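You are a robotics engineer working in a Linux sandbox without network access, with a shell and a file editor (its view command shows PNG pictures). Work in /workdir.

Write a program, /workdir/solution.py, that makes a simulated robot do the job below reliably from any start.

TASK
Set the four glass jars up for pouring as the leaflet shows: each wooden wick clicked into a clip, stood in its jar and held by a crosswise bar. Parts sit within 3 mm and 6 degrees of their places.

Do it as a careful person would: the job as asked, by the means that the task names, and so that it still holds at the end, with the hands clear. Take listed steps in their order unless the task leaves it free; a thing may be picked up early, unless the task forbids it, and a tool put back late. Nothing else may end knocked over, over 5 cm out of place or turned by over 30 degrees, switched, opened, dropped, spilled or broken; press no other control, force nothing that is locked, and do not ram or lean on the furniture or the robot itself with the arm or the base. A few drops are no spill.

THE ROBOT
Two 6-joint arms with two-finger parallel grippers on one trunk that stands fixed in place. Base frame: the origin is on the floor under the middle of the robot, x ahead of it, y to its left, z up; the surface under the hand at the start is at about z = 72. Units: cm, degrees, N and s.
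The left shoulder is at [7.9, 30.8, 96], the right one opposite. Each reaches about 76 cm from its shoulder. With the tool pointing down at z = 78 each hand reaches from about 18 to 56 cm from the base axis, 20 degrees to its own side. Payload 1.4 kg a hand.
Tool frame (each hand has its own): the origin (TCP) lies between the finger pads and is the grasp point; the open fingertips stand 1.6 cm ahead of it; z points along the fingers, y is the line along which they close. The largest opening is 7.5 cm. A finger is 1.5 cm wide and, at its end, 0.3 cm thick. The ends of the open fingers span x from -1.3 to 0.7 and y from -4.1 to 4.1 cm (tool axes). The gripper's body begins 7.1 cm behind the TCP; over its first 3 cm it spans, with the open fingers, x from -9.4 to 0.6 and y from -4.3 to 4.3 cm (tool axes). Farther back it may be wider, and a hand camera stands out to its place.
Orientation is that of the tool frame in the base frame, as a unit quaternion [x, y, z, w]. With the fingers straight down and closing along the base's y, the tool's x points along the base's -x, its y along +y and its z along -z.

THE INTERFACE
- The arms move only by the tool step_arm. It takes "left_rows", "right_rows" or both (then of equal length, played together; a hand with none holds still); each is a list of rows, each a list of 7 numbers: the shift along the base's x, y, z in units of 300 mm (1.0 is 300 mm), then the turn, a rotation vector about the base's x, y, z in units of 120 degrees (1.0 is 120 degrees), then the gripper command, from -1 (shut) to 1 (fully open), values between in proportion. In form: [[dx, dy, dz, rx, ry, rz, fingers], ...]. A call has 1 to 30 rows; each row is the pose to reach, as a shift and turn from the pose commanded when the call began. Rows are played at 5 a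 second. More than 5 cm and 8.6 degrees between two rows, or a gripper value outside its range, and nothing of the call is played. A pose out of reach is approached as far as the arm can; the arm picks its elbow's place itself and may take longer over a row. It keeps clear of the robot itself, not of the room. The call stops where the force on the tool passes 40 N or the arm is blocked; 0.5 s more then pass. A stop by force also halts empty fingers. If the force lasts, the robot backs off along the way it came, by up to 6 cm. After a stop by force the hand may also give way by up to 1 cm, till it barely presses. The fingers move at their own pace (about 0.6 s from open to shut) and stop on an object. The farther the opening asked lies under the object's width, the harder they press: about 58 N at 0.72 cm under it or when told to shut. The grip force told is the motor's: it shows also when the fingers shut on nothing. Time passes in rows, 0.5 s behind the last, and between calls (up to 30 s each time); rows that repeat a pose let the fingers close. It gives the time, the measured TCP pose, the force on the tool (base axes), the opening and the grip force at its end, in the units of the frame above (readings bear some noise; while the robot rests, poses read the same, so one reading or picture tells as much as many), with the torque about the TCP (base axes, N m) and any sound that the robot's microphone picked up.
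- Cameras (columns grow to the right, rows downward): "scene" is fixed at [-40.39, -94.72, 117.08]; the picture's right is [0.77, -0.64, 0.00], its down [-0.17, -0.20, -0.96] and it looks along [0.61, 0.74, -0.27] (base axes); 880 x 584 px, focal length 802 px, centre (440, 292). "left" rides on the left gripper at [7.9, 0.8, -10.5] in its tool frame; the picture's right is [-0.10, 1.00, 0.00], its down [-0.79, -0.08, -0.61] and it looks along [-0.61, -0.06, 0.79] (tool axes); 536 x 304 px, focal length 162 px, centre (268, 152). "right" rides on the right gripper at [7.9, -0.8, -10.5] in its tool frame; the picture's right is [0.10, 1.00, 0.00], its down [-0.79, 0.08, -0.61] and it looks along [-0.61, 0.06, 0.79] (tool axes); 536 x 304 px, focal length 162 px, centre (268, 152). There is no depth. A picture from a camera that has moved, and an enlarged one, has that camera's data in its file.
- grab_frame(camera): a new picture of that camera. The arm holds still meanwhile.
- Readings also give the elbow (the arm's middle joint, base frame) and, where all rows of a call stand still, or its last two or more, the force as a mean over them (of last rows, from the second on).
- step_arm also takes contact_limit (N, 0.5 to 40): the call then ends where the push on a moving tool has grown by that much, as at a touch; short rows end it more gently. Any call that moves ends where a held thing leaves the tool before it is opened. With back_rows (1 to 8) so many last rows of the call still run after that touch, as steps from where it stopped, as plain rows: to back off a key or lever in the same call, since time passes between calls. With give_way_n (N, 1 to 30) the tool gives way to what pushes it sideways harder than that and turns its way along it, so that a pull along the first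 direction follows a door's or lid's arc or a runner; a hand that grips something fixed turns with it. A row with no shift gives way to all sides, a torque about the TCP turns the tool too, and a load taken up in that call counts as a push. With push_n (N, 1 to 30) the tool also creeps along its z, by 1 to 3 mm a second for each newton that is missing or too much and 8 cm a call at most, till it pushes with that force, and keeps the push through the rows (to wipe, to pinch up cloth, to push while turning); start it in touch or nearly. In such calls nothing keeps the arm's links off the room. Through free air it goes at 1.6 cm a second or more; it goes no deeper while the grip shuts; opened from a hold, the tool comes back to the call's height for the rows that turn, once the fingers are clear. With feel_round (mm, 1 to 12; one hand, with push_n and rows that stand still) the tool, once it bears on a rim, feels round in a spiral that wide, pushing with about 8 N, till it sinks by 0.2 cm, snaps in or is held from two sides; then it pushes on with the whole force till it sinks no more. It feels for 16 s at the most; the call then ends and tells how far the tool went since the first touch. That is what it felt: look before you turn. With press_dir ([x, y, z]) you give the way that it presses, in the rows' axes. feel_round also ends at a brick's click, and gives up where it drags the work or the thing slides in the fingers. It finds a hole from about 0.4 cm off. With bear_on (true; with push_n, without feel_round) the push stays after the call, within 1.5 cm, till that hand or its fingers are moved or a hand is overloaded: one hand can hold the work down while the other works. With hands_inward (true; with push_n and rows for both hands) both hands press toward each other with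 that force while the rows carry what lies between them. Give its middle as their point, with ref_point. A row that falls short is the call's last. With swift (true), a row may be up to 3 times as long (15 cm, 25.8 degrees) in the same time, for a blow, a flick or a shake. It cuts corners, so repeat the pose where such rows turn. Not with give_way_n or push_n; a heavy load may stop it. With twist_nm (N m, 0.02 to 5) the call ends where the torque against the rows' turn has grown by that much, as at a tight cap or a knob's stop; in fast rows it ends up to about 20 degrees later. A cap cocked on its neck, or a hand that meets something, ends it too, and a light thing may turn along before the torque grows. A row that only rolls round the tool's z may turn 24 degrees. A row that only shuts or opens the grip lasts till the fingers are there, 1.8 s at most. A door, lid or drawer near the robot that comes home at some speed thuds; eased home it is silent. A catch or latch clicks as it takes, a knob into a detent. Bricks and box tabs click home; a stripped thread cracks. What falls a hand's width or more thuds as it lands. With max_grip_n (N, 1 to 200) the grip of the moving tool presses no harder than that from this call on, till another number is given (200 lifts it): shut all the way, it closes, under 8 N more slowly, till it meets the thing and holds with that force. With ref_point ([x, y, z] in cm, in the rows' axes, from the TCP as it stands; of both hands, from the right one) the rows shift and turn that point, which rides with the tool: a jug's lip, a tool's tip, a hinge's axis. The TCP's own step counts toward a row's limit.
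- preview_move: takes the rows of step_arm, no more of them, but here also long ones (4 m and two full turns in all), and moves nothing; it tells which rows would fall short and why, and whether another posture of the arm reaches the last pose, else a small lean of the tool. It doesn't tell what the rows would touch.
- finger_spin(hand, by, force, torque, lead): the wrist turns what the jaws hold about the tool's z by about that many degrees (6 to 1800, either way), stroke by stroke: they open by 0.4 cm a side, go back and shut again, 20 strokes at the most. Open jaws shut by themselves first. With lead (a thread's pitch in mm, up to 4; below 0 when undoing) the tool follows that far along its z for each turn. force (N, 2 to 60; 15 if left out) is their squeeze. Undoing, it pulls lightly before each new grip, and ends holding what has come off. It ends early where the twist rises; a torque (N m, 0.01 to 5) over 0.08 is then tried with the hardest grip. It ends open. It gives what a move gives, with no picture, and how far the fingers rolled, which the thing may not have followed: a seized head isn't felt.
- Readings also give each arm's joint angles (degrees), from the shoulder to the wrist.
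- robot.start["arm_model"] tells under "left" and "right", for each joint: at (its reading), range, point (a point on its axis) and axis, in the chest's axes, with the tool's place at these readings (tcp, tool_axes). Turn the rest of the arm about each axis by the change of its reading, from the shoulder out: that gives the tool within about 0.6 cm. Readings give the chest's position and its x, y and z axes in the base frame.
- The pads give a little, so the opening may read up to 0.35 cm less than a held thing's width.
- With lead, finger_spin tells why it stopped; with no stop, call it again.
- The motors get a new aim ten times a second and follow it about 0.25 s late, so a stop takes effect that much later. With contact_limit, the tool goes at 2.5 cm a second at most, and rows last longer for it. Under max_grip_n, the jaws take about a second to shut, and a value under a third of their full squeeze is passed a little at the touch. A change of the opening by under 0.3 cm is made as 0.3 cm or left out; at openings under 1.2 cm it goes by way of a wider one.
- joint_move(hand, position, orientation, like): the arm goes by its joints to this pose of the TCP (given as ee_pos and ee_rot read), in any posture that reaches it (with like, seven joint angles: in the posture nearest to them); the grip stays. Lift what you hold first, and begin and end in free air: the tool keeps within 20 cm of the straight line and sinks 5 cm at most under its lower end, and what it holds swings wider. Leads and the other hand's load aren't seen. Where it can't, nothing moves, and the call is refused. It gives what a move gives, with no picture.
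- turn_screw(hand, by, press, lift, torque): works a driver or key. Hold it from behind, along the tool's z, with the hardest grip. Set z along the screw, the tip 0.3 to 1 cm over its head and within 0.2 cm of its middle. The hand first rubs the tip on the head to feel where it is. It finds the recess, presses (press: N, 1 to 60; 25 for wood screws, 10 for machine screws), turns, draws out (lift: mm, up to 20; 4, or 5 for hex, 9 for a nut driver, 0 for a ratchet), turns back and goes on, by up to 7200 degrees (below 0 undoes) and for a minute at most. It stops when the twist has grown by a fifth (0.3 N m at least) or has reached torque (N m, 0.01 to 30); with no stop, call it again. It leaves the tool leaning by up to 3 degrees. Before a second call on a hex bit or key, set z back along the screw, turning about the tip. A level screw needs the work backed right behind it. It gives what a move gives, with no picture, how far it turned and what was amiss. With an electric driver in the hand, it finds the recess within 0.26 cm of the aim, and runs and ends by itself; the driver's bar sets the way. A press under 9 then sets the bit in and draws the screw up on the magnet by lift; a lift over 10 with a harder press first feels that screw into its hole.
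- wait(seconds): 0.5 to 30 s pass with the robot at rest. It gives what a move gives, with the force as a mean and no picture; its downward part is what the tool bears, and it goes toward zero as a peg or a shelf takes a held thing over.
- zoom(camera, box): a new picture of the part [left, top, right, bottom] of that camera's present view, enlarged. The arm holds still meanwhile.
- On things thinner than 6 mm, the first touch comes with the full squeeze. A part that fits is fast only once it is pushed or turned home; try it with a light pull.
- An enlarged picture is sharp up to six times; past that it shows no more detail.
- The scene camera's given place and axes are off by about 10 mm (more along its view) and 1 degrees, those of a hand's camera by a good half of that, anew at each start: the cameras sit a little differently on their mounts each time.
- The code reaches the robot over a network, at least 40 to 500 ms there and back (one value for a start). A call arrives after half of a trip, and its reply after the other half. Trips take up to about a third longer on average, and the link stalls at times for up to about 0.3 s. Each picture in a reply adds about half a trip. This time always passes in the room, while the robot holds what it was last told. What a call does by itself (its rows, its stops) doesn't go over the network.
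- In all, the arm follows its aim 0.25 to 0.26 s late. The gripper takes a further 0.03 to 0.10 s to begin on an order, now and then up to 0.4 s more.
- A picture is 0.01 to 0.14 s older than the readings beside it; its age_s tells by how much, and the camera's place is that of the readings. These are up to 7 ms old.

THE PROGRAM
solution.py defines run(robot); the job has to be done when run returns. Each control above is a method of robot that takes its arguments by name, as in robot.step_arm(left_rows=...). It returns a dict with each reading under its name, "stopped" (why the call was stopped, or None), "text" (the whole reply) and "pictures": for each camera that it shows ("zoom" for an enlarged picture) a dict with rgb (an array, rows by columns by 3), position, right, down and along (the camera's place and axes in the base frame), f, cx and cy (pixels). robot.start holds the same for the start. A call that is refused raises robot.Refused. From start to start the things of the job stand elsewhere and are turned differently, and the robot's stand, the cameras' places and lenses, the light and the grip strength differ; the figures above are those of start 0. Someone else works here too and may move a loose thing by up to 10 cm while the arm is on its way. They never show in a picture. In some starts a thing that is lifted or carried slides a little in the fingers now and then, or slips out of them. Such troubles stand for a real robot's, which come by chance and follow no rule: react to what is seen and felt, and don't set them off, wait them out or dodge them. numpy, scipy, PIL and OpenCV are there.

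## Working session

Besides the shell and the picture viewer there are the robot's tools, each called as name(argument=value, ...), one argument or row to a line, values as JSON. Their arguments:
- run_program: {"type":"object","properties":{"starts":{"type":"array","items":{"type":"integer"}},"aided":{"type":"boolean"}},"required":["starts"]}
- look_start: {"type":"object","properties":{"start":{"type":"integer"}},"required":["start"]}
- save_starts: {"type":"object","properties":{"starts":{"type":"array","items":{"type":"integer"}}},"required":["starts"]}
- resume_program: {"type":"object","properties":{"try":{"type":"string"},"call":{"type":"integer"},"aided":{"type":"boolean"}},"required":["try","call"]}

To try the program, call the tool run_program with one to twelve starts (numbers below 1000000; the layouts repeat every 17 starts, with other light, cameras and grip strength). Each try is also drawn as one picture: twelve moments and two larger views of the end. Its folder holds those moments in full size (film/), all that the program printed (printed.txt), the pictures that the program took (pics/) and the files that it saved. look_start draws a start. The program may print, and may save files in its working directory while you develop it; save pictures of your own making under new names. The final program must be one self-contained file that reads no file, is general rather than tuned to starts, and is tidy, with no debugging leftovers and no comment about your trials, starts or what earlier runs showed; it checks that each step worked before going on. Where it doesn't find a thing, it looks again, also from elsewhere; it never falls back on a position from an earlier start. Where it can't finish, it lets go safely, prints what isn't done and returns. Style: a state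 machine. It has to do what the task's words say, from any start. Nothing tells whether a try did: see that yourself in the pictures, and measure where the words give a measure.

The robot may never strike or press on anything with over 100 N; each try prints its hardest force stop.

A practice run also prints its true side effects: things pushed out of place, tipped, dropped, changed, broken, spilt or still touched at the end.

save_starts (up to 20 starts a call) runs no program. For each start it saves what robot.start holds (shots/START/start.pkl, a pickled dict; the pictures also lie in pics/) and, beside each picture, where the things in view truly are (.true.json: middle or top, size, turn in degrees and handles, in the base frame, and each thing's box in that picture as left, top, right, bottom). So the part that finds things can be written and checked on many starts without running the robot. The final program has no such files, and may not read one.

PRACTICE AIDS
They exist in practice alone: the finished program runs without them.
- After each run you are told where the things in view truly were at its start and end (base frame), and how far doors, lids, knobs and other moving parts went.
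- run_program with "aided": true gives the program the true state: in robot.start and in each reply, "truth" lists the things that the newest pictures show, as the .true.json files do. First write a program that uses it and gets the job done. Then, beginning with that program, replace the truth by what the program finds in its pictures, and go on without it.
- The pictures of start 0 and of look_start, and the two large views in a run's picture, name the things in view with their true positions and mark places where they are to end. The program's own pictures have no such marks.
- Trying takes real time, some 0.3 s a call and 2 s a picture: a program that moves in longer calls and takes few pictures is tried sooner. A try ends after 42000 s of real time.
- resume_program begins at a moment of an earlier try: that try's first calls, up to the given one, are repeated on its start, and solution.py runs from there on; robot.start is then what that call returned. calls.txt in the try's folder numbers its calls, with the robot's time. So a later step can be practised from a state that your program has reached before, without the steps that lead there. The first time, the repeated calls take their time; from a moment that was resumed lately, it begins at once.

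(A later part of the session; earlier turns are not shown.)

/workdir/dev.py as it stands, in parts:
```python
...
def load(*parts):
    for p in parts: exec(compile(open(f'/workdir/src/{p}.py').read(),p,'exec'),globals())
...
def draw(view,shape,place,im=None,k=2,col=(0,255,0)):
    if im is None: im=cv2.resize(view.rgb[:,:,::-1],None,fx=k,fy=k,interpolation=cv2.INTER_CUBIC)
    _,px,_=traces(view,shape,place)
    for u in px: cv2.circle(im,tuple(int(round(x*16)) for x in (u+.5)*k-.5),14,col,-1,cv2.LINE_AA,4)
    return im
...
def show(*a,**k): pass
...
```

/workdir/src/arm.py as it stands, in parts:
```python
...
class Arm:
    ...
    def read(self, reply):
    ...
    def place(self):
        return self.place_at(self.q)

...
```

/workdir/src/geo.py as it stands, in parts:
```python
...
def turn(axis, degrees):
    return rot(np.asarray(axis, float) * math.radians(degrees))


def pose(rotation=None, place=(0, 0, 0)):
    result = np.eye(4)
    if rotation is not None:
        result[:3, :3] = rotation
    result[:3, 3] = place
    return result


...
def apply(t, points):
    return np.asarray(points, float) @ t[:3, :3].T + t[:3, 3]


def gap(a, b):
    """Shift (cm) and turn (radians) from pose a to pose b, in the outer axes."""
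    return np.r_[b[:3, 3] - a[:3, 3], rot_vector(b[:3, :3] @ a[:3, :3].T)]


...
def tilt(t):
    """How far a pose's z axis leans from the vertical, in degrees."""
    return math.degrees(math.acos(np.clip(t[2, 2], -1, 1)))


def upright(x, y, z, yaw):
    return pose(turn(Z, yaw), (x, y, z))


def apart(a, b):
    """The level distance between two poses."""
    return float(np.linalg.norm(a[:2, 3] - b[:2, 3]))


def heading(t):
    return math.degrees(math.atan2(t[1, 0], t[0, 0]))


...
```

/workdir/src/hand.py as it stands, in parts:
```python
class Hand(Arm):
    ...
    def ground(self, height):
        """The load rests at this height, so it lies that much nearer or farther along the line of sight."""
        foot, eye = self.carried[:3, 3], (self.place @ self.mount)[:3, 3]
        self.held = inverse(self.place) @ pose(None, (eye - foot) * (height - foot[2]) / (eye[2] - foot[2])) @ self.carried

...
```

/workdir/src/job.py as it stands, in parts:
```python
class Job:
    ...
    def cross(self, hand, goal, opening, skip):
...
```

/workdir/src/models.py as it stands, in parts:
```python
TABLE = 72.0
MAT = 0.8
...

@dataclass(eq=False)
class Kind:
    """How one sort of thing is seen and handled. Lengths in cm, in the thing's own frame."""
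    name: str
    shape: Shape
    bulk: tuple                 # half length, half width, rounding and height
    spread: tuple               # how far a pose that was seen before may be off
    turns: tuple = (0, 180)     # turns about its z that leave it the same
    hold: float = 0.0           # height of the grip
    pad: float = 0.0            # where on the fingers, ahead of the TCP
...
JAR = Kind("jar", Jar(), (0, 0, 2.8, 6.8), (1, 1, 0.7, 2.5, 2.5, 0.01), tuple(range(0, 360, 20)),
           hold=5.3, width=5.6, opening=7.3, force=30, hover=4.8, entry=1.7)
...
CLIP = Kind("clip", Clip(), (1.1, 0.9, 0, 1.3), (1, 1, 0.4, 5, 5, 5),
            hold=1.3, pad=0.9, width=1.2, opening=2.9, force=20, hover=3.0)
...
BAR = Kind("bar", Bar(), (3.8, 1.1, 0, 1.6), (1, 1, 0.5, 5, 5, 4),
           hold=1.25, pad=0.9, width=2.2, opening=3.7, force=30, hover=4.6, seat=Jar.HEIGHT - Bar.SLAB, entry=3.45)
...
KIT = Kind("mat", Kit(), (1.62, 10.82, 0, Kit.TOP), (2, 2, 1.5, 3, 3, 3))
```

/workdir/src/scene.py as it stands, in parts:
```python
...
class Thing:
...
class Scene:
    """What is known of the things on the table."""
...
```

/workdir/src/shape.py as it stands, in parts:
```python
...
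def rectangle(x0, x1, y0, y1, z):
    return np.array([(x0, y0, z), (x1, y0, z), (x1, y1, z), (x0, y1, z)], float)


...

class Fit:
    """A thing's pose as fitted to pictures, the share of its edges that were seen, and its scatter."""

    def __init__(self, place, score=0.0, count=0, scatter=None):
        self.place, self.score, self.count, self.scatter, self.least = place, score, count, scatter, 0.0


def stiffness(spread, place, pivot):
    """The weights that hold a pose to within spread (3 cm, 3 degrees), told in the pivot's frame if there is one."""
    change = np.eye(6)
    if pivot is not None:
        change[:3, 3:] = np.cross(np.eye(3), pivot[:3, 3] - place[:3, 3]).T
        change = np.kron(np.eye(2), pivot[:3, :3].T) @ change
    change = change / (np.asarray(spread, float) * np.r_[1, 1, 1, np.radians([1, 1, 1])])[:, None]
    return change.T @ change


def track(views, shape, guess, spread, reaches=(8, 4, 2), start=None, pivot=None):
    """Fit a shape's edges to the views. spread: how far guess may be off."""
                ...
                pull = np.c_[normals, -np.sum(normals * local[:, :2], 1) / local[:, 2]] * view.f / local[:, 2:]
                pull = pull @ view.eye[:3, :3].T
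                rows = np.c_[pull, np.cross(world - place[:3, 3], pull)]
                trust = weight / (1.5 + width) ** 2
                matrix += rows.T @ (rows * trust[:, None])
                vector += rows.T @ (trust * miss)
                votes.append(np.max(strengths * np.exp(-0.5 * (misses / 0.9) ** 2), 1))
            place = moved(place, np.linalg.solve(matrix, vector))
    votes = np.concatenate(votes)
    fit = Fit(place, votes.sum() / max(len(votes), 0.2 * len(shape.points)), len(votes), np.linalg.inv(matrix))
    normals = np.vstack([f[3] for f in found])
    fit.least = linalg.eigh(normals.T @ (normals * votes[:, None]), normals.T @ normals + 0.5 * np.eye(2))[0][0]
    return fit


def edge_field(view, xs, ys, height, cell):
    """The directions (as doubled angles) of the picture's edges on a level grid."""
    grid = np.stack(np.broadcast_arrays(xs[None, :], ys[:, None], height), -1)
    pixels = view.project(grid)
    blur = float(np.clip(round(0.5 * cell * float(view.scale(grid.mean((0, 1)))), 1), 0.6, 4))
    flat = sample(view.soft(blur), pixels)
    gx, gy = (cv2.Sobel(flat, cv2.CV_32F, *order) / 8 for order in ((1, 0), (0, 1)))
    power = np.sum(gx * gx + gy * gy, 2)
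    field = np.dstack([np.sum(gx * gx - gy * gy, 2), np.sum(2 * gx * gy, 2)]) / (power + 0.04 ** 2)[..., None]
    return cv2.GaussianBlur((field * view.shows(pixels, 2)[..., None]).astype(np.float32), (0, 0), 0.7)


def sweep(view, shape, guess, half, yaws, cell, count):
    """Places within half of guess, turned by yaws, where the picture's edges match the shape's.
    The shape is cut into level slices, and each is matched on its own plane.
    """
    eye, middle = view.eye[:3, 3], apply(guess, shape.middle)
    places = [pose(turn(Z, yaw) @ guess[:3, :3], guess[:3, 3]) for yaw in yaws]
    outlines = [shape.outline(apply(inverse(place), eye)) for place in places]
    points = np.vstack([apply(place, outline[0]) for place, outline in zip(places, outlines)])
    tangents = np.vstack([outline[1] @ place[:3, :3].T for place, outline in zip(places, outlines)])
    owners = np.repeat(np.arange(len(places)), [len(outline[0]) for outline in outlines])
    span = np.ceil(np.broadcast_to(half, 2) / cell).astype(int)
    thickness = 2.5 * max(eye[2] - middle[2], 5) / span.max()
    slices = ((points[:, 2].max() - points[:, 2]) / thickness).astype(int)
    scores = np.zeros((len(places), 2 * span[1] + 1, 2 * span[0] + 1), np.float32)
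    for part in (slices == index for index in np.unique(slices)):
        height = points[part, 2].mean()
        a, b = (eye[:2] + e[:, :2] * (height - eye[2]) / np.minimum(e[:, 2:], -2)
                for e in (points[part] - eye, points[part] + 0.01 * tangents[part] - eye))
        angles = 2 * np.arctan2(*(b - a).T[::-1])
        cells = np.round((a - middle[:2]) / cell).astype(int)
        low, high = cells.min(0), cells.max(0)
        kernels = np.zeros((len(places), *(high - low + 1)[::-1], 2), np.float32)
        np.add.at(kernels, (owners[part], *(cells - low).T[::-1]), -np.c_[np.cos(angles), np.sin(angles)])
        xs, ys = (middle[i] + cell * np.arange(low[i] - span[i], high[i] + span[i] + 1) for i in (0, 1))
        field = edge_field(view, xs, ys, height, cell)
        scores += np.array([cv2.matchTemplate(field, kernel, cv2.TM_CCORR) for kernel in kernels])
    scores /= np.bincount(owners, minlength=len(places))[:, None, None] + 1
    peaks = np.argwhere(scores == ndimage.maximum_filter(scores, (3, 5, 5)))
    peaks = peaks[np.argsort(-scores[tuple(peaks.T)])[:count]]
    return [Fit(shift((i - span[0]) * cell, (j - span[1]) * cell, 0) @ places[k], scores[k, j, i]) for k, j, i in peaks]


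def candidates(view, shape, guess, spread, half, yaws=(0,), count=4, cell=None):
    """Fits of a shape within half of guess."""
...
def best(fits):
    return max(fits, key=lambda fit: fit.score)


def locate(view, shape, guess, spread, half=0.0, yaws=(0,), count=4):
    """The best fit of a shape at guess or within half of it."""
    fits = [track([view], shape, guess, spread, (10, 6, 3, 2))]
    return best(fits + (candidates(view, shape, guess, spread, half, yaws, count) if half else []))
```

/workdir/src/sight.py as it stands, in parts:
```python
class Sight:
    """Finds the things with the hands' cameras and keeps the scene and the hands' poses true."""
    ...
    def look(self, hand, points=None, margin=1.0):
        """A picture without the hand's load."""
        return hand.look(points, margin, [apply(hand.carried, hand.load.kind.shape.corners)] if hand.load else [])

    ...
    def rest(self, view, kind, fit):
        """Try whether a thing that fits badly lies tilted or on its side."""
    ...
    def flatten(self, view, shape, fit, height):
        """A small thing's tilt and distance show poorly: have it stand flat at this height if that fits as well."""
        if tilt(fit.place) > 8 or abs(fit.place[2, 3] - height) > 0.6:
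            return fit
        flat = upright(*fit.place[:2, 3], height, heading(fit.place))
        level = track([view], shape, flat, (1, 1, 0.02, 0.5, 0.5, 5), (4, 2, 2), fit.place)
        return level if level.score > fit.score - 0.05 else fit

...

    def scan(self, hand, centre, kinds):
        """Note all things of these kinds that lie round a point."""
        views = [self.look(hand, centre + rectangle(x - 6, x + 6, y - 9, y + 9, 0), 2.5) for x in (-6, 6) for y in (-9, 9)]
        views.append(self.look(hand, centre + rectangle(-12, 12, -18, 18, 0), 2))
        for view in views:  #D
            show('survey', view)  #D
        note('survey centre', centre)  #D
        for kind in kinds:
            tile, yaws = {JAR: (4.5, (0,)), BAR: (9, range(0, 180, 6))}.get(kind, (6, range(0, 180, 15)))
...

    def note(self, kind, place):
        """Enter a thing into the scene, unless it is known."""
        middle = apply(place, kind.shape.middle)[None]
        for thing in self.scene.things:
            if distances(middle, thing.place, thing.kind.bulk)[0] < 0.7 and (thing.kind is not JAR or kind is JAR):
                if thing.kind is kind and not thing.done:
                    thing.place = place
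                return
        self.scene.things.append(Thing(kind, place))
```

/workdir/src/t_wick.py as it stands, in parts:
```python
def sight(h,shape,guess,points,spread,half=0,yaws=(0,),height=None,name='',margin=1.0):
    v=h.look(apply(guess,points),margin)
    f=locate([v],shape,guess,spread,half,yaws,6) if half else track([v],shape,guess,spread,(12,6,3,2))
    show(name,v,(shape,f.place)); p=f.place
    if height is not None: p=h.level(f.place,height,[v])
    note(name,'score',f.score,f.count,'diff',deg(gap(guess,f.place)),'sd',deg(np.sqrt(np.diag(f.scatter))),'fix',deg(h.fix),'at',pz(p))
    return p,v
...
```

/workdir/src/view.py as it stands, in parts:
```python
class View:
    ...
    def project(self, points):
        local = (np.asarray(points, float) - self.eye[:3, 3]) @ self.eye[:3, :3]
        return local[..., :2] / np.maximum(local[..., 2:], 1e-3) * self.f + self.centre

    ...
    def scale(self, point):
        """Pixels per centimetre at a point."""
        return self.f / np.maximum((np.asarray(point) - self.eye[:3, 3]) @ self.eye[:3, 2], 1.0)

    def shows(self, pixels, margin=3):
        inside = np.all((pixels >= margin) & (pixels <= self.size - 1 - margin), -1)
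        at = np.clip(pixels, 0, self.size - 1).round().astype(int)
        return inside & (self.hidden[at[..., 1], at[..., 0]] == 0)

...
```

View /workdir/v/m.jpg

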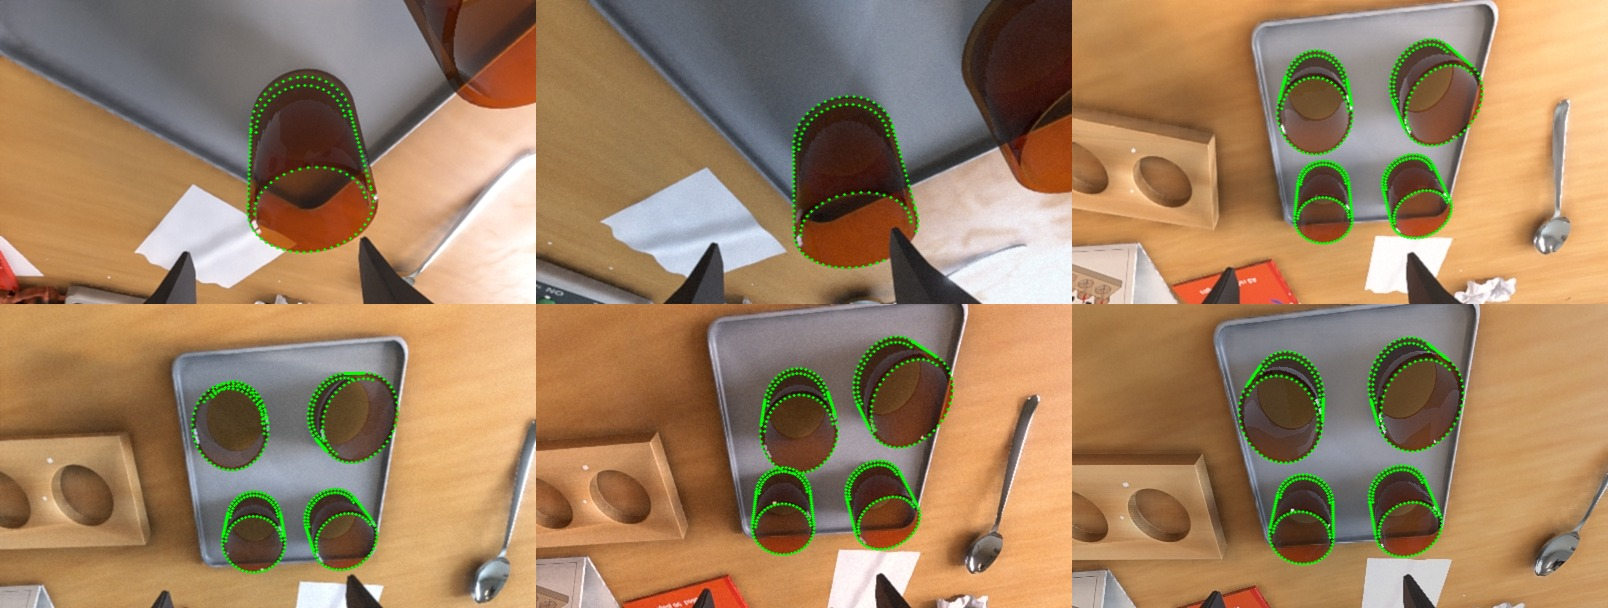

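```bash
cd /workdir && python3 - <<'EOF'
s=open('src/shape.py').read()
a=s.index('def locate(')
s=s[:a]+'''def polish(view, shape, fit, spread):
    """A middling fit may have caught the wrong edges: try again from nearer, from farther and from beside it."""
    if not 0.3 < fit.score < 0.72:
        return fit
    ray = apply(fit.place, shape.middle) - view.eye[:3, 3]
    steps = [ray * share for share in (-0.06, -0.03, 0.03, 0.06)] + [0.25 * way for way in (X, -X, Y, -Y)]
    others = [track([view], shape, fit.place, spread, (7, 4, 2), pose(None, step) @ fit.place) for step in steps]
    other = best(others)
    return other if other.score > fit.score + 0.03 else fit


def locate(view, shape, guess, spread, half=0.0, yaws=(0,), count=4):
    """The best fit of a shape at guess or within half of it."""
    fits = [track([view], shape, guess, spread, (10, 6, 3, 2))]
    return polish(view, shape, best(fits + (candidates(view, shape, guess, spread, half, yaws, count) if half else [])), spread)
'''
open('src/shape.py','w').write(s)

s=open('src/sight.py').read()
a=s.index('    def scan('); b=s.index('    def note(')
s=s[:a]+'''    def survey(self, hand, centre):
        """Pictures of the table round a point: its four quarters and the whole."""
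        views = [self.look(hand, centre + rectangle(x - 6, x + 6, y - 9, y + 9, 0), 2.5) for x in (-6, 6) for y in (-9, 9)]
        views.append(self.look(hand, centre + rectangle(-12, 12, -18, 18, 0), 2))
        for view in views:  #D
            show('survey', view)  #D
        note('survey centre', centre)  #D
        return views

    def spot(self, views, centre, kind, rest, yaws):
        """Fits of things of one kind that lie round a point in one way (rest: their pose on the ground)."""
        rough, fits, tile = [], [], 6 if kind is CLIP else 9
        for x, y in np.mgrid[tile / 2 - 13.5:13.5:tile, tile / 2 - 18:18:tile].reshape(2, -1).T:
            point = centre + (x, y, 0)
            guess = upright(*point[:2], self.scene.ground(point), 0) @ rest
            middle = apply(guess, kind.shape.middle)
            view = min(views[:4], key=lambda v: np.abs(v.project(middle) / v.size - 0.5).max())
            cell = 1.3 * max(kind.shape.cell, 1.2 / float(view.scale(middle)))
            rough += sweep(view, kind.shape, guess, tile / 2, yaws, cell, 3)
        for fit in sorted(rough, key=lambda fit: -fit.score)[:16]:
            if all(apart(fit.place, other.place) > 1.8 or other.score < 0.7 for other in fits):
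                corners = apply(fit.place, kind.shape.corners)
                view = max(views, key=lambda v: v.shows(v.project(corners)).mean() + v.f / 1e4)
                fit = polish(view, kind.shape, track([view], kind.shape, fit.place, kind.spread, (7, 4, 2)), kind.spread)
                if fit.score > 0.4:
                    fit = self.rest(view, kind, fit)
                    fits.append(self.flatten(view, kind.shape, fit, self.scene.ground(fit.place[:3, 3])) if kind is CLIP else fit)
        return fits

    def scan(self, hand, centre, kinds):
        """Note all things of these kinds that lie round a point."""
        views = self.survey(hand, centre)
        for kind in kinds:
            yaws = {JAR: (0,), BAR: range(0, 180, 6)}.get(kind, range(0, 180, 15))
            found = []
            for fit in sorted(self.spot(views, centre, kind, np.eye(4), yaws), key=lambda fit: -fit.score):
                if fit.least > self.GOOD and all(apart(fit.place, other.place) > 1.8 for other in found):
                    found.append(fit)
                    self.note(kind, fit.place)
            note('scan', kind.name, [(round(float(f.score), 2), round(float(f.least), 2), pz(f.place).round(1).tolist()) for f in found])  #D
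            show('scan', views[4], *[(kind.shape, f.place) for f in found])  #D

'''+s[b:]
open('src/sight.py','w').write(s)
EOF
cat > scan_test.py <<'EOF'
from dev import *
import time,re
load('sight')
from dev import *
def pz(t): return np.r_[t[:3,3],np.degrees(np.cross(Z,t[:3,2])[:2]),heading(t)]
def truth(start):
    out={}
    for f in glob.glob(f'shots/{start%17}/pics/*.true.json'):
        for t in json.load(open(f))['things']: out[(t['name'],tuple(t['centre']))]=t
    return list(out.values())
for run in sys.argv[1:]:
  for d in sorted(glob.glob(f'runs/{run}*')):
    start=int(d.split('start')[1]); V=views(d[5:]+'/.'[:0]) ; T=truth(start)
    cs=[np.array([float(x) for x in m.split()]) for m in re.findall(r'survey centre \[(.*)\]',open(d+'/dbg.txt').read())]
    sv=[n for n in V if V[n][1]=='survey']
    sc=Scene(); c=cs[0]
    kit=[V[n][2][0][1] for n in V if V[n][1]=='anchor'][0]; sc.kit=Thing(KIT,upright(*kit[:2,3],72,heading(kit))); sc.kit.place[:2,3]=(c+11.5*sc.kit.place[:3,0])[:2]
    S=Sight(sc)
    for i,kind,name,yaws in ((0,BAR,'bar',range(0,180,6)),(0,CLIP,'clip',range(0,180,15)),(1,JAR,'jar',(0,))):
        vs=[V[n][0] for n in sv[5*i:5*i+5]]; t=time.time()
        fits=S.spot(vs,cs[i],kind,np.eye(4),yaws); P=np.array([x['centre'][:2] for x in T if name in x['name']])
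        found=[]
        for f in sorted(fits,key=lambda f:-f.score):
            if all(apart(f.place,o.place)>1.8 for o in found): found.append(f)
        print(start,name,'%.1fs'%(time.time()-t),' '.join('%.2f/%.2f%s%s'%(f.score,f.least,'' if np.linalg.norm(P-apply(f.place,kind.bulk[3]/2*Z)[:2],axis=1).min()<2.2 else 'X','' if tilt(f.place)<12 else '(t%d)'%tilt(f.place)) for f in found))
EOF
sed -i 's#glob.glob(f./workdir/runs/{run}\*.)\[0\]#sorted(glob.glob(f"/workdir/runs/{run}*"))[0]#' dev.py; python3 scan_test.py 021
```

```text
0 bar 1.5s 0.80/0.75 0.80/0.78 0.80/0.76 0.72/0.61
0 clip 1.5s 0.77/0.77 0.77/0.73 0.75/0.74 0.69/0.67 0.42/0.23X
0 jar 0.4s 0.87/0.86 0.85/0.84 0.85/0.83 0.84/0.82 0.42/0.31X
12 bar 1.6s 0.86/0.83 0.77/0.75 0.75/0.58 0.66/0.32 0.41/0.38X
12 clip 1.0s 0.79/0.73 0.78/0.77 0.76/0.72 0.72/0.69 0.40/0.37X
12 jar 0.3s 0.87/0.85 0.84/0.82 0.83/0.81 0.81/0.78
3 bar 1.7s 0.82/0.78 0.78/0.73 0.78/0.61(t16) 0.76/0.54X 0.71/0.68 0.41/0.35X
3 clip 1.0s 0.77/0.73 0.75/0.71 0.75/0.74 0.73/0.71 0.45/0.31X 0.43/0.30X
3 jar 0.4s 0.83/0.80 0.80/0.75 0.78/0.73 0.69/0.66 0.43/0.16X 0.40/0.30X
7 bar 2.5s 0.80/0.79 0.75/0.73 0.71/0.70 0.52/0.38X 0.51/0.34X(t15) 0.51/0.29 0.48/0.12X 0.47/0.10X 0.46/0.26X(t16) 0.42/0.18X
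7 clip 2.1s 0.72/0.69 0.70/0.68 0.68/0.66 0.68/0.65 0.42/0.41X 0.38/0.35X
7 jar 0.5s 0.87/0.84 0.84/0.82 0.83/0.79 0.80/0.74 0.44/0.32X
```

```bash
cd /workdir && cat > t1.py <<'EOF'
import sys; sys.argv=sys.argv[:1]
exec(open('scan_test.py').read())
ims=[]
for start in (12,3,7):
    d=f'runs/021_start{start}'; V=views(d[5:])
    cs=[np.array([float(x) for x in m.split()]) for m in re.findall(r'survey centre \[(.*)\]',open(d+'/dbg.txt').read())]
    sv=[n for n in V if V[n][1]=='survey']; sc=Scene(); c=cs[0]
    kit=[V[n][2][0][1] for n in V if V[n][1]=='anchor'][0]; sc.kit=Thing(KIT,upright(*kit[:2,3],72,heading(kit))); sc.kit.place[:2,3]=(c+11.5*sc.kit.place[:3,0])[:2]
    vs=[V[n][0] for n in sv[:5]]; fits=Sight(sc).spot(vs,c,BAR,np.eye(4),range(0,180,6))
    found=[]
    for f in sorted(fits,key=lambda f:-f.score):
        if all(apart(f.place,o.place)>1.8 for o in found) and f.score>.5: found.append(f)
    print(start,[(round(f.score,2),pz(f.place).round(1).tolist()) for f in found])
    for v in vs[:2]:
        im=bgr(v,False,1.5)
        for f in found: draw(v,BAR.shape,f.place,im,1.5)
        ims.append(im)
tile(ims,2)
EOF
python3 t1.py| sed 's/np.float64//g'
```

```text
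12 [((0.86), [34.5, -7.2, 72.8, -0.4, 0.0, -1.2]), ((0.77), [28.1, 5.9, 71.8, -0.9, 0.0, 84.8]), ((0.75), [39.1, -14.5, 72.1, 0.5, -1.1, 67.1]), ((0.66), [34.5, -1.5, 72.4, 11.3, -1.7, 178.6])]
3 [((0.82), [29.2, -16.3, 72.8, 8.5, 0.5, -1.5]), ((0.78), [29.0, -22.2, 72.9, -9.2, 1.0, -1.6]), ((0.78), [29.3, -10.6, 72.5, 16.3, 0.6, -1.5]), ((0.76), [18.9, -2.1, 71.6, -3.3, 7.3, 88.6]), ((0.71), [25.9, -28.9, 72.5, -1.0, -3.7, 163.0])]
7 [((0.8), [39.5, -16.4, 72.8, 3.2, -0.3, -1.6]), ((0.75), [36.4, -23.6, 72.4, -1.4, -5.5, 173.4]), ((0.71), [34.2, -30.9, 72.4, -0.3, -4.6, 31.4]), ((0.52), [35.5, -18.6, 71.9, -0.5, -10.9, 88.2]), ((0.51), [43.2, -31.7, 72.0, -15.4, -0.6, -1.6]), ((0.51), [35.9, -26.1, 72.0, -7.2, 0.9, 172.4])]
```

View /workdir/v/m.jpg

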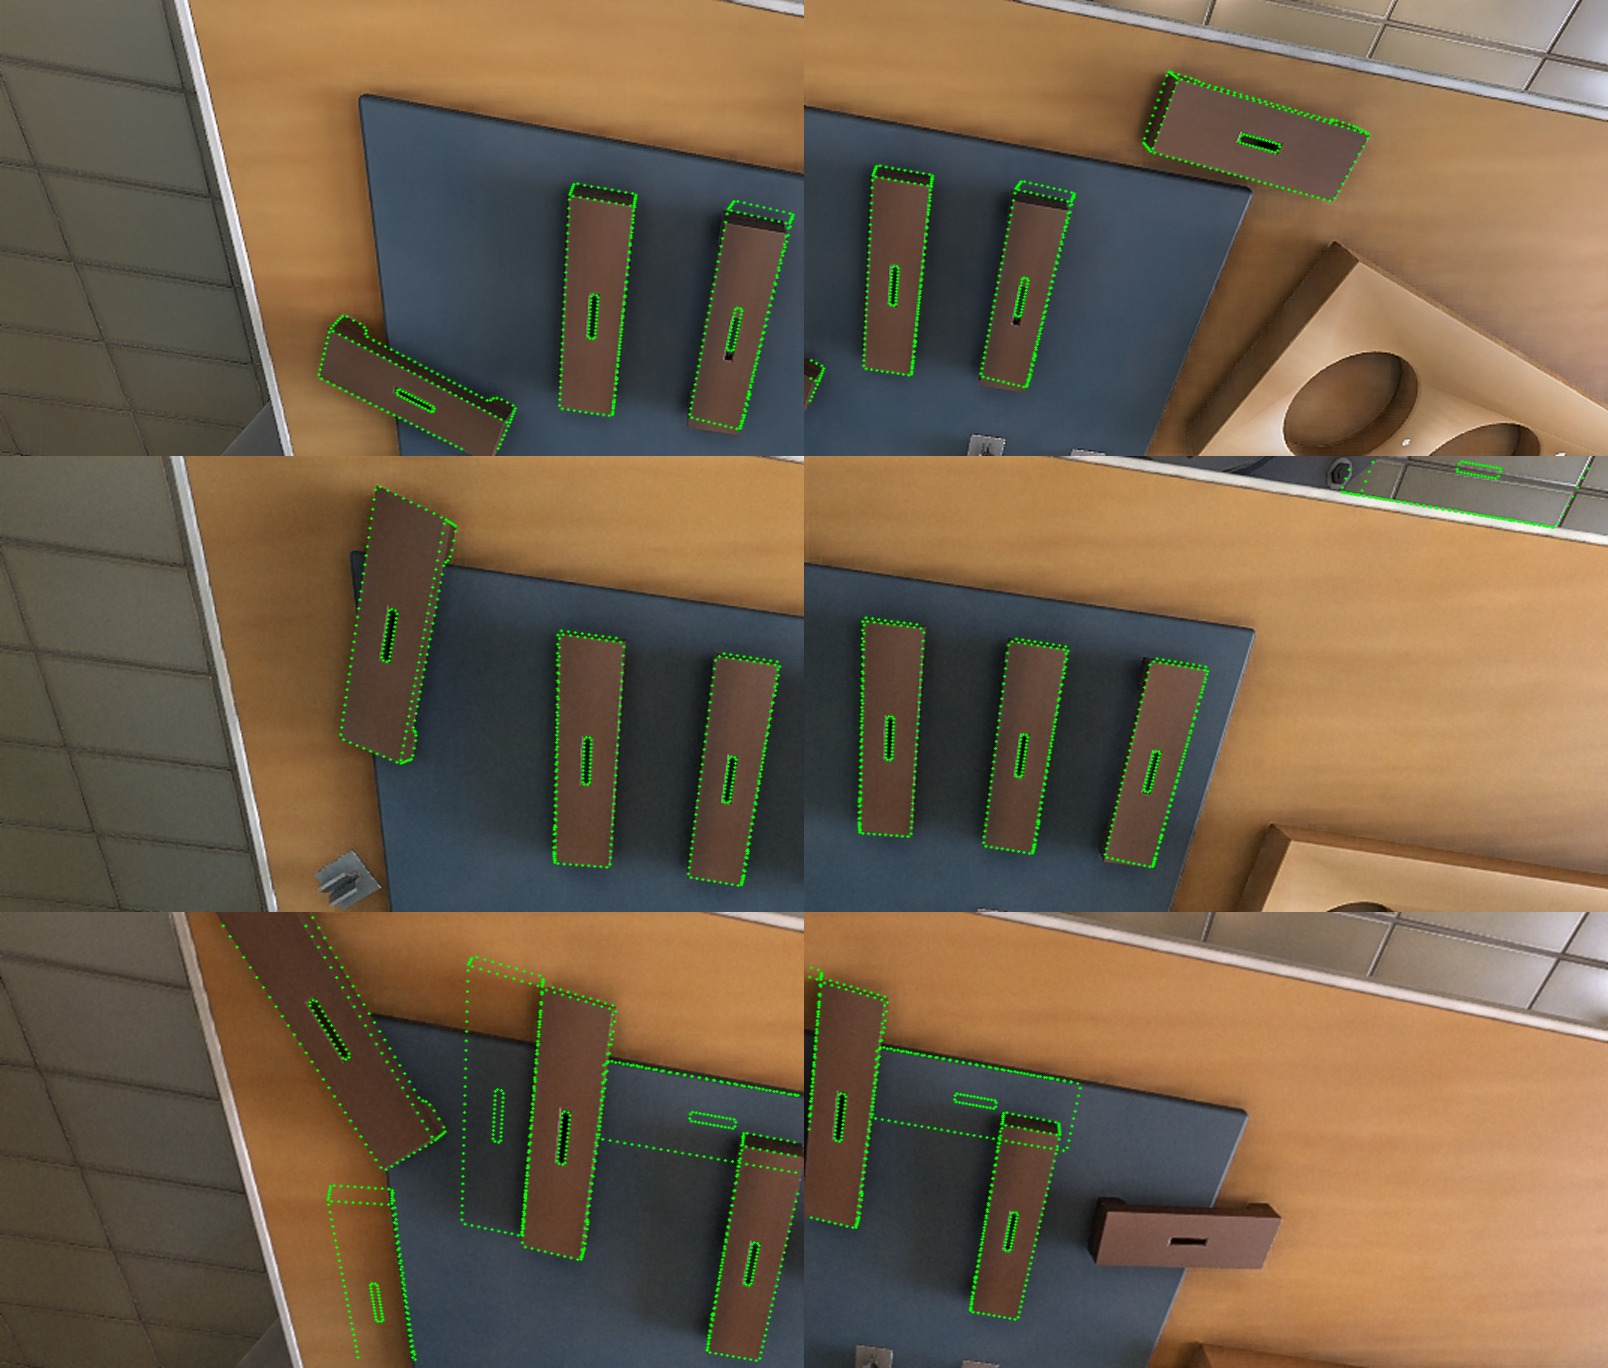

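```bash
cd /workdir && python3 - <<'EOF'
s=open('src/shape.py').read()
s=s.replace('''def edge_field(''','''def balance(directions):
    """Weights that add up to one and give the edges of either way an equal say."""
    spread = directions.T @ directions + 0.02 * len(directions) * np.eye(2) + 1e-9
    weights = np.sum(directions @ np.linalg.inv(spread) * directions, 1)
    return weights / max(weights.sum(), 1e-9)


def edge_field(''')
s=s.replace('''    span = np.ceil(np.broadcast_to(half, 2) / cell).astype(int)
    thickness''','''    weights = np.concatenate([balance(tangents[owners == k, :2]) for k in range(len(places))])
    weights = 0.8 * weights + 0.2 / np.bincount(owners)[owners]
    span = np.ceil(np.broadcast_to(half, 2) / cell).astype(int)
    thickness''')
s=s.replace("-np.c_[np.cos(angles), np.sin(angles)])","-np.c_[np.cos(angles), np.sin(angles)] * weights[part, None])")
s=s.replace("    scores /= np.bincount(owners, minlength=len(places))[:, None, None] + 1\n","")
s=s.replace("    return fit\n\n\ndef balance","    fit.even = balance(normals) @ votes * min(1, len(votes) / (0.2 * len(shape.points)))\n    return fit\n\n\ndef balance")
s=s.replace("self.scatter, self.least = place, score, count, scatter, 0.0","self.scatter, self.least, self.even = place, score, count, scatter, 0.0, 0.0")
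open('src/shape.py','w').write(s)
EOF
sed -i "s#'%.2f/%.2f%s%s'%(f.score,f.least,#'%.2f/%.2f/%.2f%s%s'%(f.score,f.even,f.least,#" scan_test.py; python3 scan_test.py 021
```

```text
0 bar 2.5s 0.80/0.79/0.75 0.80/0.79/0.76 0.80/0.83/0.77 0.72/0.68/0.61 0.46/0.45/0.41X 0.46/0.56/0.40X 0.46/0.49/0.43X 0.43/0.40/0.32X
0 clip 1.5s 0.77/0.78/0.77 0.77/0.77/0.73 0.75/0.75/0.74 0.69/0.71/0.66
0 jar 0.5s 0.87/0.87/0.86 0.85/0.85/0.84 0.85/0.85/0.83 0.84/0.84/0.82 0.42/0.43/0.31X
12 bar 2.0s 0.86/0.86/0.83 0.77/0.79/0.75 0.75/0.70/0.58 0.66/0.54/0.32 0.44/0.53/0.35X
12 clip 1.0s 0.79/0.79/0.73 0.78/0.79/0.77 0.76/0.77/0.72 0.72/0.72/0.69
12 jar 0.4s 0.87/0.86/0.85 0.84/0.84/0.82 0.83/0.83/0.81 0.81/0.81/0.78 0.42/0.43/0.31X
3 bar 2.5s 0.82/0.81/0.78 0.76/0.77/0.75 0.76/0.67/0.49(t16) 0.76/0.68/0.54X 0.71/0.71/0.68 0.48/0.60/0.43X 0.47/0.49/0.45X 0.45/0.38/0.25X(t12) 0.41/0.40/0.34X
3 clip 1.1s 0.77/0.77/0.73 0.75/0.75/0.71 0.75/0.75/0.74 0.73/0.74/0.71
3 jar 0.5s 0.83/0.83/0.80 0.80/0.80/0.75 0.78/0.77/0.73 0.69/0.69/0.66 0.40/0.42/0.30X
7 bar 2.3s 0.82/0.80/0.75 0.80/0.82/0.79 0.75/0.75/0.73 0.71/0.72/0.70 0.52/0.47/0.38X 0.51/0.43/0.29 0.46/0.42/0.35X 0.44/0.46/0.41X
7 clip 2.1s 0.72/0.72/0.69 0.70/0.72/0.68 0.68/0.69/0.66 0.67/0.70/0.65 0.42/0.43/0.41X 0.38/0.40/0.35X
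7 jar 0.5s 0.87/0.87/0.84 0.84/0.84/0.82 0.83/0.82/0.79 0.80/0.79/0.74 0.44/0.46/0.32X
```

```bash
cd /workdir && python3 - <<'EOF'
s=open('src/shape.py').read()
a=s.index('    votes = np.concatenate(votes)'); b=s.index('def balance(')
s=s[:a]+'''    votes, normals = np.concatenate(votes), np.vstack([f[3] for f in found])
    seen, every = normals.T @ (normals * votes[:, None]), normals.T @ normals
    least = linalg.eigh(seen + 2 * votes.mean() * np.eye(2), every + 2 * np.eye(2))[0][0]
    fit = Fit(place, (votes.mean() + least) / 2 * min(1.0, len(votes) / (0.2 * len(shape.points))))
    fit.count, fit.scatter = len(votes), np.linalg.inv(matrix)  #D
    return fit


'''+s[b:]
a=s.index('class Fit:'); b=s.index('def stiffness(')
s=s[:a]+'''@dataclass
class Fit:
    """A thing's pose as fitted to pictures, and the share of its edges that were seen there."""
    place: np.ndarray
    score: float = 0.0
    count = 0  #D


'''+s[b:]
a=s.index('def polish(')
s=s[:a]+'''def polish(view, shape, fit, guess, spread):
    """A middling fit may have caught the wrong edges: try again from nearer, from farther and from beside it."""
    if not 0.3 < fit.score < 0.7:
        return fit
    middle = apply(fit.place, shape.middle)
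    axes = turn(Z, math.degrees(gap(guess, fit.place)[5])) @ guess[:3, :3]
    place, ray = pose(axes, middle - axes @ shape.middle), middle - view.eye[:3, 3]
    steps = [ray * share for share in (-0.06, -0.03, 0.03, 0.06)]
    steps += [axes @ way * length for way, length in ((X, -0.5), (X, 0.5), (X, -0.2), (X, 0.2), (Y, -0.25), (Y, 0.25))]
    other = best([track([view], shape, pose(None, step) @ place, spread, (7, 4, 2)) for step in steps])
    return other if other.score > fit.score + 0.03 else fit


def locate(view, shape, guess, spread, half=0.0, yaws=(0,), count=4):
    """The best fit of a shape at guess or within half of it."""
    fits = [track([view], shape, guess, spread, (10, 6, 3, 2))]
    fits += candidates(view, shape, guess, spread, half, yaws, count) if half else []
    return polish(view, shape, best(fits), guess, spread)
'''
open('src/shape.py','w').write(s)
s=open('src/sight.py').read()
s=s.replace("fit = polish(view, kind.shape, track([view], kind.shape, fit.place, kind.spread, (7, 4, 2)), kind.spread)","fit = polish(view, kind.shape, track([view], kind.shape, fit.place, kind.spread, (7, 4, 2)), fit.place, kind.spread)")
s=s.replace("if fit.least > self.GOOD and","if fit.score > 0.56 and").replace("round(float(f.least), 2), ","")
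open('src/sight.py','w').write(s)
EOF
sed -i "s#'%.2f/%.2f/%.2f%s%s'%(f.score,f.even,f.least,#'%.2f%s%s'%(f.score,#" scan_test.py; python3 scan_test.py 021
```

```text
0 bar 1.9s 0.79 0.78 0.71 0.61X 0.48X 0.44X 0.41X
0 clip 1.4s 0.77 0.76 0.75 0.68
0 jar 0.3s 0.87 0.85 0.84 0.83
12 bar 1.9s 0.85 0.76 0.67 0.57
12 clip 1.1s 0.78 0.76 0.74 0.71
12 jar 0.3s 0.86 0.83 0.83 0.80
3 bar 2.2s 0.83 0.78 0.72 0.70 0.65X 0.46X 0.44X 0.42X
3 clip 1.0s 0.75 0.74 0.73 0.72
3 jar 0.5s 0.82 0.78 0.76 0.68
7 bar 2.5s 0.80 0.79 0.75 0.70 0.43X 0.42X 0.42X 0.41X 0.41
7 clip 2.3s 0.71 0.70 0.68 0.67 0.44X 0.40X
7 jar 0.6s 0.86 0.83 0.81 0.77
```

```bash
cd /workdir && sed -i 's/for start in (12,3,7)/for start in (0,12)/; s/vs\[:2\]:/[vs[0],vs[1]]:/' t1.py && python3 t1.py| sed 's/np.float64//g'
```

```text
0 [((0.79), [26.7, -6.9, 72.2, -0.6, 0.4, 89.5]), ((0.78), [34.5, -30.1, 72.8, -0.4, 0.3, 35.7]), ((0.71), [33.8, -22.6, 72.9, -9.3, -3.2, 0.7]), ((0.61), [32.3, -17.0, 73.3, 2.2, -1.1, 0.4])]
12 [((0.85), [34.5, -7.2, 72.8, -0.4, 0.0, -1.2]), ((0.76), [28.1, 5.9, 71.8, -0.9, 0.0, 84.8]), ((0.67), [39.1, -14.5, 72.1, 0.5, -1.1, 67.1]), ((0.57), [33.3, -1.7, 72.2, 3.7, -5.1, 178.2])]
```

View /workdir/v/m.jpg

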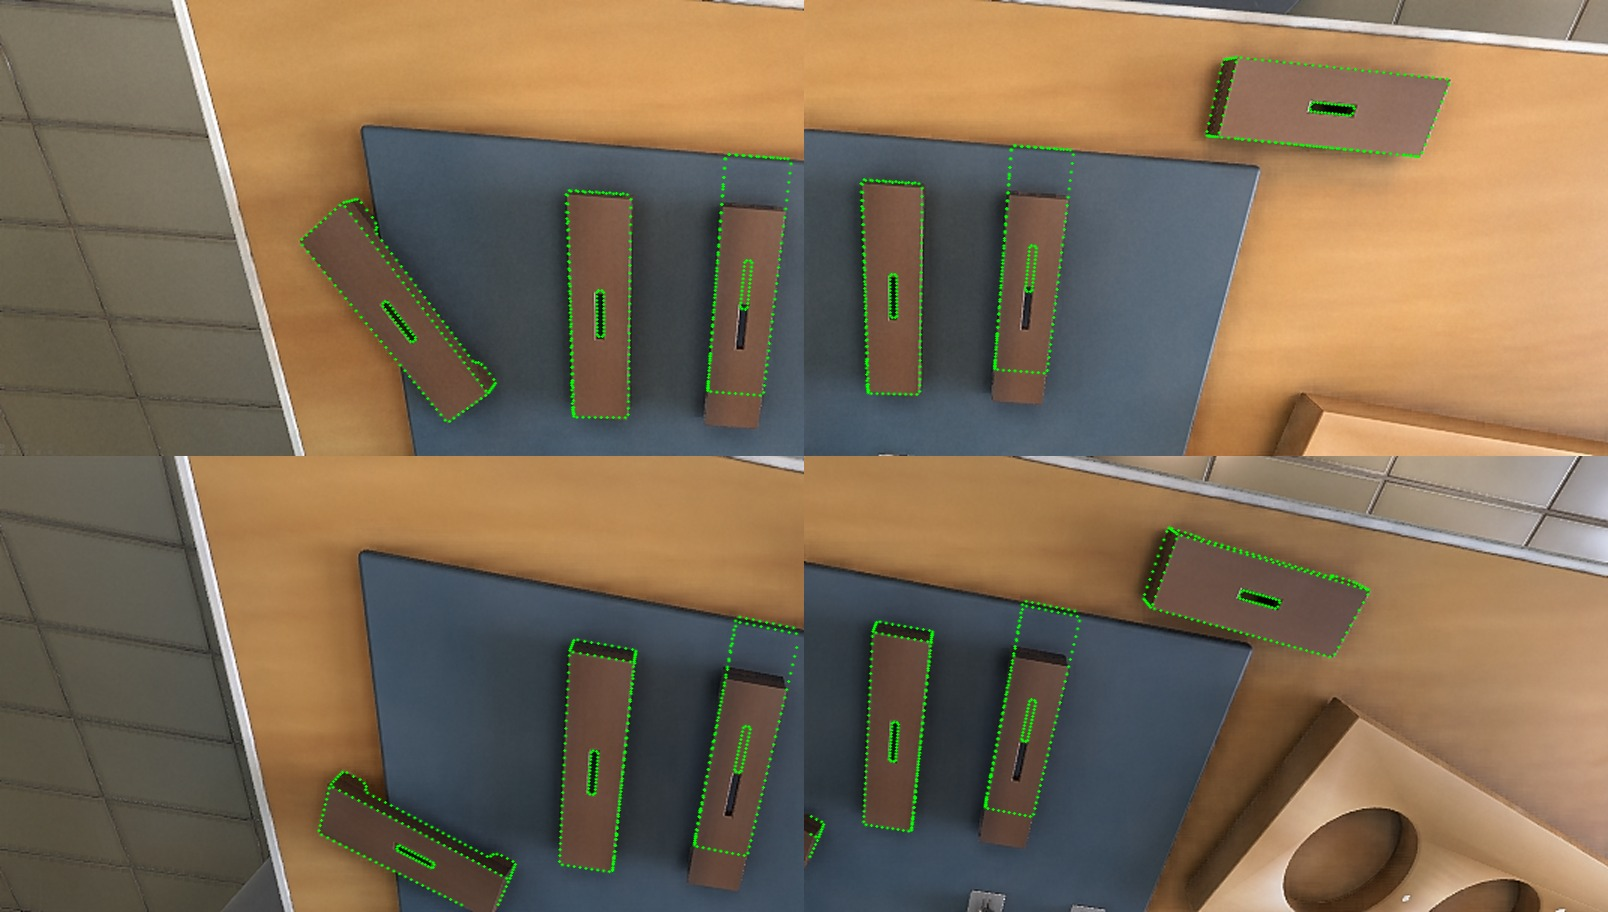

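```bash
cd /workdir && cat > t2.py <<'EOF'
import sys; sys.argv=sys.argv[:1]
exec(open('scan_test.py').read())
for start,p in ((0,(33.8,-17.1)),(12,(34.6,-1.7))):
    d=f'runs/021_start{start}'; V=views(d[5:])
    sv=[n for n in V if V[n][1]=='survey']
    for v in [V[n][0] for n in sv[:2]]:
      for z in (72,72.8):
        g=upright(*p,z,0); cell=1.3*max(.1,1.2/float(v.scale(g[:3,3])))
        r=sweep(v,BAR.shape,g,3,range(0,180,6),cell,3)
        print(start,z,round(cell,2),[(round(float(f.score),2),pz(f.place).round(1)[[0,1,5]].tolist()) for f in r])
        print('    ',[(round(float(t.score),2),pz(t.place).round(1).tolist()) for t in [track([v],BAR.shape,f.place,BAR.spread,(7,4,2)) for f in r[:2]]+[track([v],BAR.shape,g,BAR.spread,(7,4,2))]])
EOF
python3 t2.py
```

```text
0 72 0.13 [(0.76, [33.9, -17.0, 0.0]), (0.56, [33.8, -17.1, 174.0]), (0.49, [32.2, -17.0, 0.0])]
     [(0.77, [33.9, -17.0, 72.5, 0.3, -3.3, -0.1]), (0.77, [33.9, -17.0, 72.5, 0.2, -3.4, 179.7]), (0.8, [33.8, -17.0, 72.8, 0.7, 0.4, 0.2])]
0 72.8 0.13 [(0.78, [33.8, -17.0, 0.0]), (0.6, [33.8, -17.1, 174.0]), (0.48, [33.8, -20.1, 0.0])]
     [(0.77, [33.9, -17.0, 72.7, 0.7, -3.3, -0.1]), (0.77, [33.9, -17.0, 72.7, 0.6, -3.3, 179.8]), (0.77, [33.9, -17.0, 72.7, 0.6, -3.3, -0.1])]
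0 72 0.13 [(0.75, [33.9, -17.0, 0.0]), (0.56, [33.8, -17.1, 174.0]), (0.48, [32.2, -17.0, 0.0])]
     [(0.78, [33.9, -17.0, 72.4, 0.5, -3.3, -0.2]), (0.78, [33.9, -17.0, 72.4, 0.5, -3.4, 179.7]), (0.79, [33.8, -17.0, 72.7, 0.8, 0.3, 0.1])]
0 72.8 0.13 [(0.78, [33.8, -17.0, 0.0]), (0.6, [33.8, -17.1, 174.0]), (0.49, [33.5, -20.1, 0.0])]
     [(0.76, [33.9, -17.0, 72.7, 0.9, -3.2, -0.2]), (0.76, [33.9, -17.0, 72.7, 0.9, -3.3, 179.7]), (0.76, [33.9, -17.0, 72.7, 0.9, -3.2, -0.2])]
12 72 0.13 [(0.75, [34.9, -1.7, 0.0]), (0.59, [34.9, -1.8, 174.0]), (0.48, [33.2, -1.7, 0.0])]
     [(0.8, [34.7, -1.7, 72.5, 3.9, -0.8, -1.1]), (0.8, [34.8, -1.7, 72.5, 4.0, -0.9, 178.8]), (0.8, [34.7, -1.7, 72.5, 3.9, -0.8, -1.1])]
12 72.8 0.13 [(0.77, [34.6, -1.8, 0.0]), (0.64, [34.6, -1.8, 174.0]), (0.49, [33.0, -1.8, 0.0])]
     [(0.8, [34.7, -1.7, 72.7, 4.2, -0.3, -1.1]), (0.8, [34.7, -1.7, 72.7, 4.3, -0.4, 178.9]), (0.8, [34.7, -1.7, 72.7, 4.2, -0.3, -1.1])]
12 72 0.13 [(0.75, [34.9, -1.7, 0.0]), (0.6, [34.9, -1.8, 174.0]), (0.48, [33.2, -1.7, 0.0])]
     [(0.8, [34.8, -1.7, 72.4, 3.6, -0.9, -1.1]), (0.8, [34.8, -1.7, 72.4, 3.6, -1.0, 178.8]), (0.8, [34.8, -1.7, 72.4, 3.6, -0.9, -1.1])]
12 72.8 0.13 [(0.77, [34.6, -1.8, 0.0]), (0.64, [34.6, -1.8, 174.0]), (0.48, [33.0, -1.8, 0.0])]
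     [(0.81, [34.7, -1.7, 72.6, 4.0, -0.4, -1.1]), (0.81, [34.7, -1.7, 72.6, 4.0, -0.5, 178.8]), (0.81, [34.7, -1.7, 72.6, 4.0, -0.4, -1.1])]
```

```bash
cd /workdir && python3 - <<'EOF'
s=open('src/sight.py').read()
a=s.index('    def survey('); b=s.index('    def scan(')
s=s[:a]+'''    def survey(self, hand, centre):
        """(picture, middle, half size) for each quarter of the table round a point, and for the whole."""
        parts = [(centre + (x, y, 0), (7, 10)) for x in (-6, 6) for y in (-9, 9)] + [(centre, (14, 20))]
        shots = [(self.look(hand, middle + rectangle(-x, x, -y, y, 0), 2.8), middle, (x, y)) for middle, (x, y) in parts]
        for shot in shots:  #D
            show('survey', shot[0])  #D
        note('survey centre', centre)  #D
        return shots

    def spot(self, shots, kind, rest, yaws):
        """Fits of things of one kind that lie in one way; rest is their pose on the ground."""
        rough, fits, views = [], [], [shot[0] for shot in shots]
        for view, middle, half in shots:
            guess = upright(*middle[:2], TABLE + MAT / 2, 0) @ rest
            cell = 1.2 * max(kind.shape.cell, 1.2 / float(view.scale(apply(guess, kind.shape.middle))))
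            rough += sweep(view, kind.shape, guess, half, yaws, cell, 8)
        for start in sorted(rough, key=lambda fit: -fit.score)[:24]:
            middle, corners = apply(start.place, kind.shape.middle), apply(start.place, kind.shape.corners)
            if any(np.linalg.norm(middle - apply(f.place, kind.shape.middle)) < 2 and f.score > 0.68 for f in fits):
                continue
            view = max(views, key=lambda v: v.shows(v.project(corners)).mean() + v.f / 1e4)
            fit = track([view], kind.shape, start.place, kind.spread, (7, 4, 2))
            fit = polish(view, kind.shape, fit, start.place, kind.spread)
            if fit.score > 0.4:
                fit = self.rest(view, kind, fit)
                fits.append(self.flatten(view, kind.shape, fit, self.scene.ground(middle)) if kind is CLIP else fit)
        return fits

'''+s[b:]
s=s.replace("views = self.survey(hand, centre)","shots = self.survey(hand, centre)").replace("self.spot(views, centre, kind,","self.spot(shots, kind,").replace("show('scan', views[4],","show('scan', shots[4][0],")
open('src/sight.py','w').write(s)
s=open('scan_test.py').read()
s=s.replace("fits=S.spot(vs,cs[i],kind,","fits=S.spot(shots(vs,cs[i]),kind,").replace("for run in sys.argv[1:]:","def shots(vs,c): return [(v,m,h) for v,(m,h) in zip(vs,[(c+(x,y,0),(7,10)) for x in (-6,6) for y in (-9,9)]+[(c,(14,20))])]\nfor run in sys.argv[1:]:")
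open('scan_test.py','w').write(s)
EOF
python3 scan_test.py 021
```

```text
0 bar 2.8s 0.80 0.79 0.78 0.77 0.43X
0 clip 1.6s 0.77 0.76 0.75 0.68
0 jar 0.7s 0.87 0.85 0.84 0.83
12 bar 2.6s 0.86 0.80 0.75 0.74
12 clip 1.5s 0.78 0.76 0.74 0.71
12 jar 0.5s 0.86 0.83 0.82 0.80
3 bar 3.2s 0.82 0.81 0.78 0.71 0.50X 0.45X 0.42X
3 clip 1.2s 0.75 0.74 0.73 0.72
3 jar 1.2s 0.82 0.78 0.76 0.68
7 bar 3.4s 0.80 0.79 0.72 0.70 0.45X 0.42X 0.42X 0.42
7 clip 3.6s 0.70 0.70 0.67 0.66 0.40X
7 jar 1.0s 0.86 0.83 0.81 0.77
```

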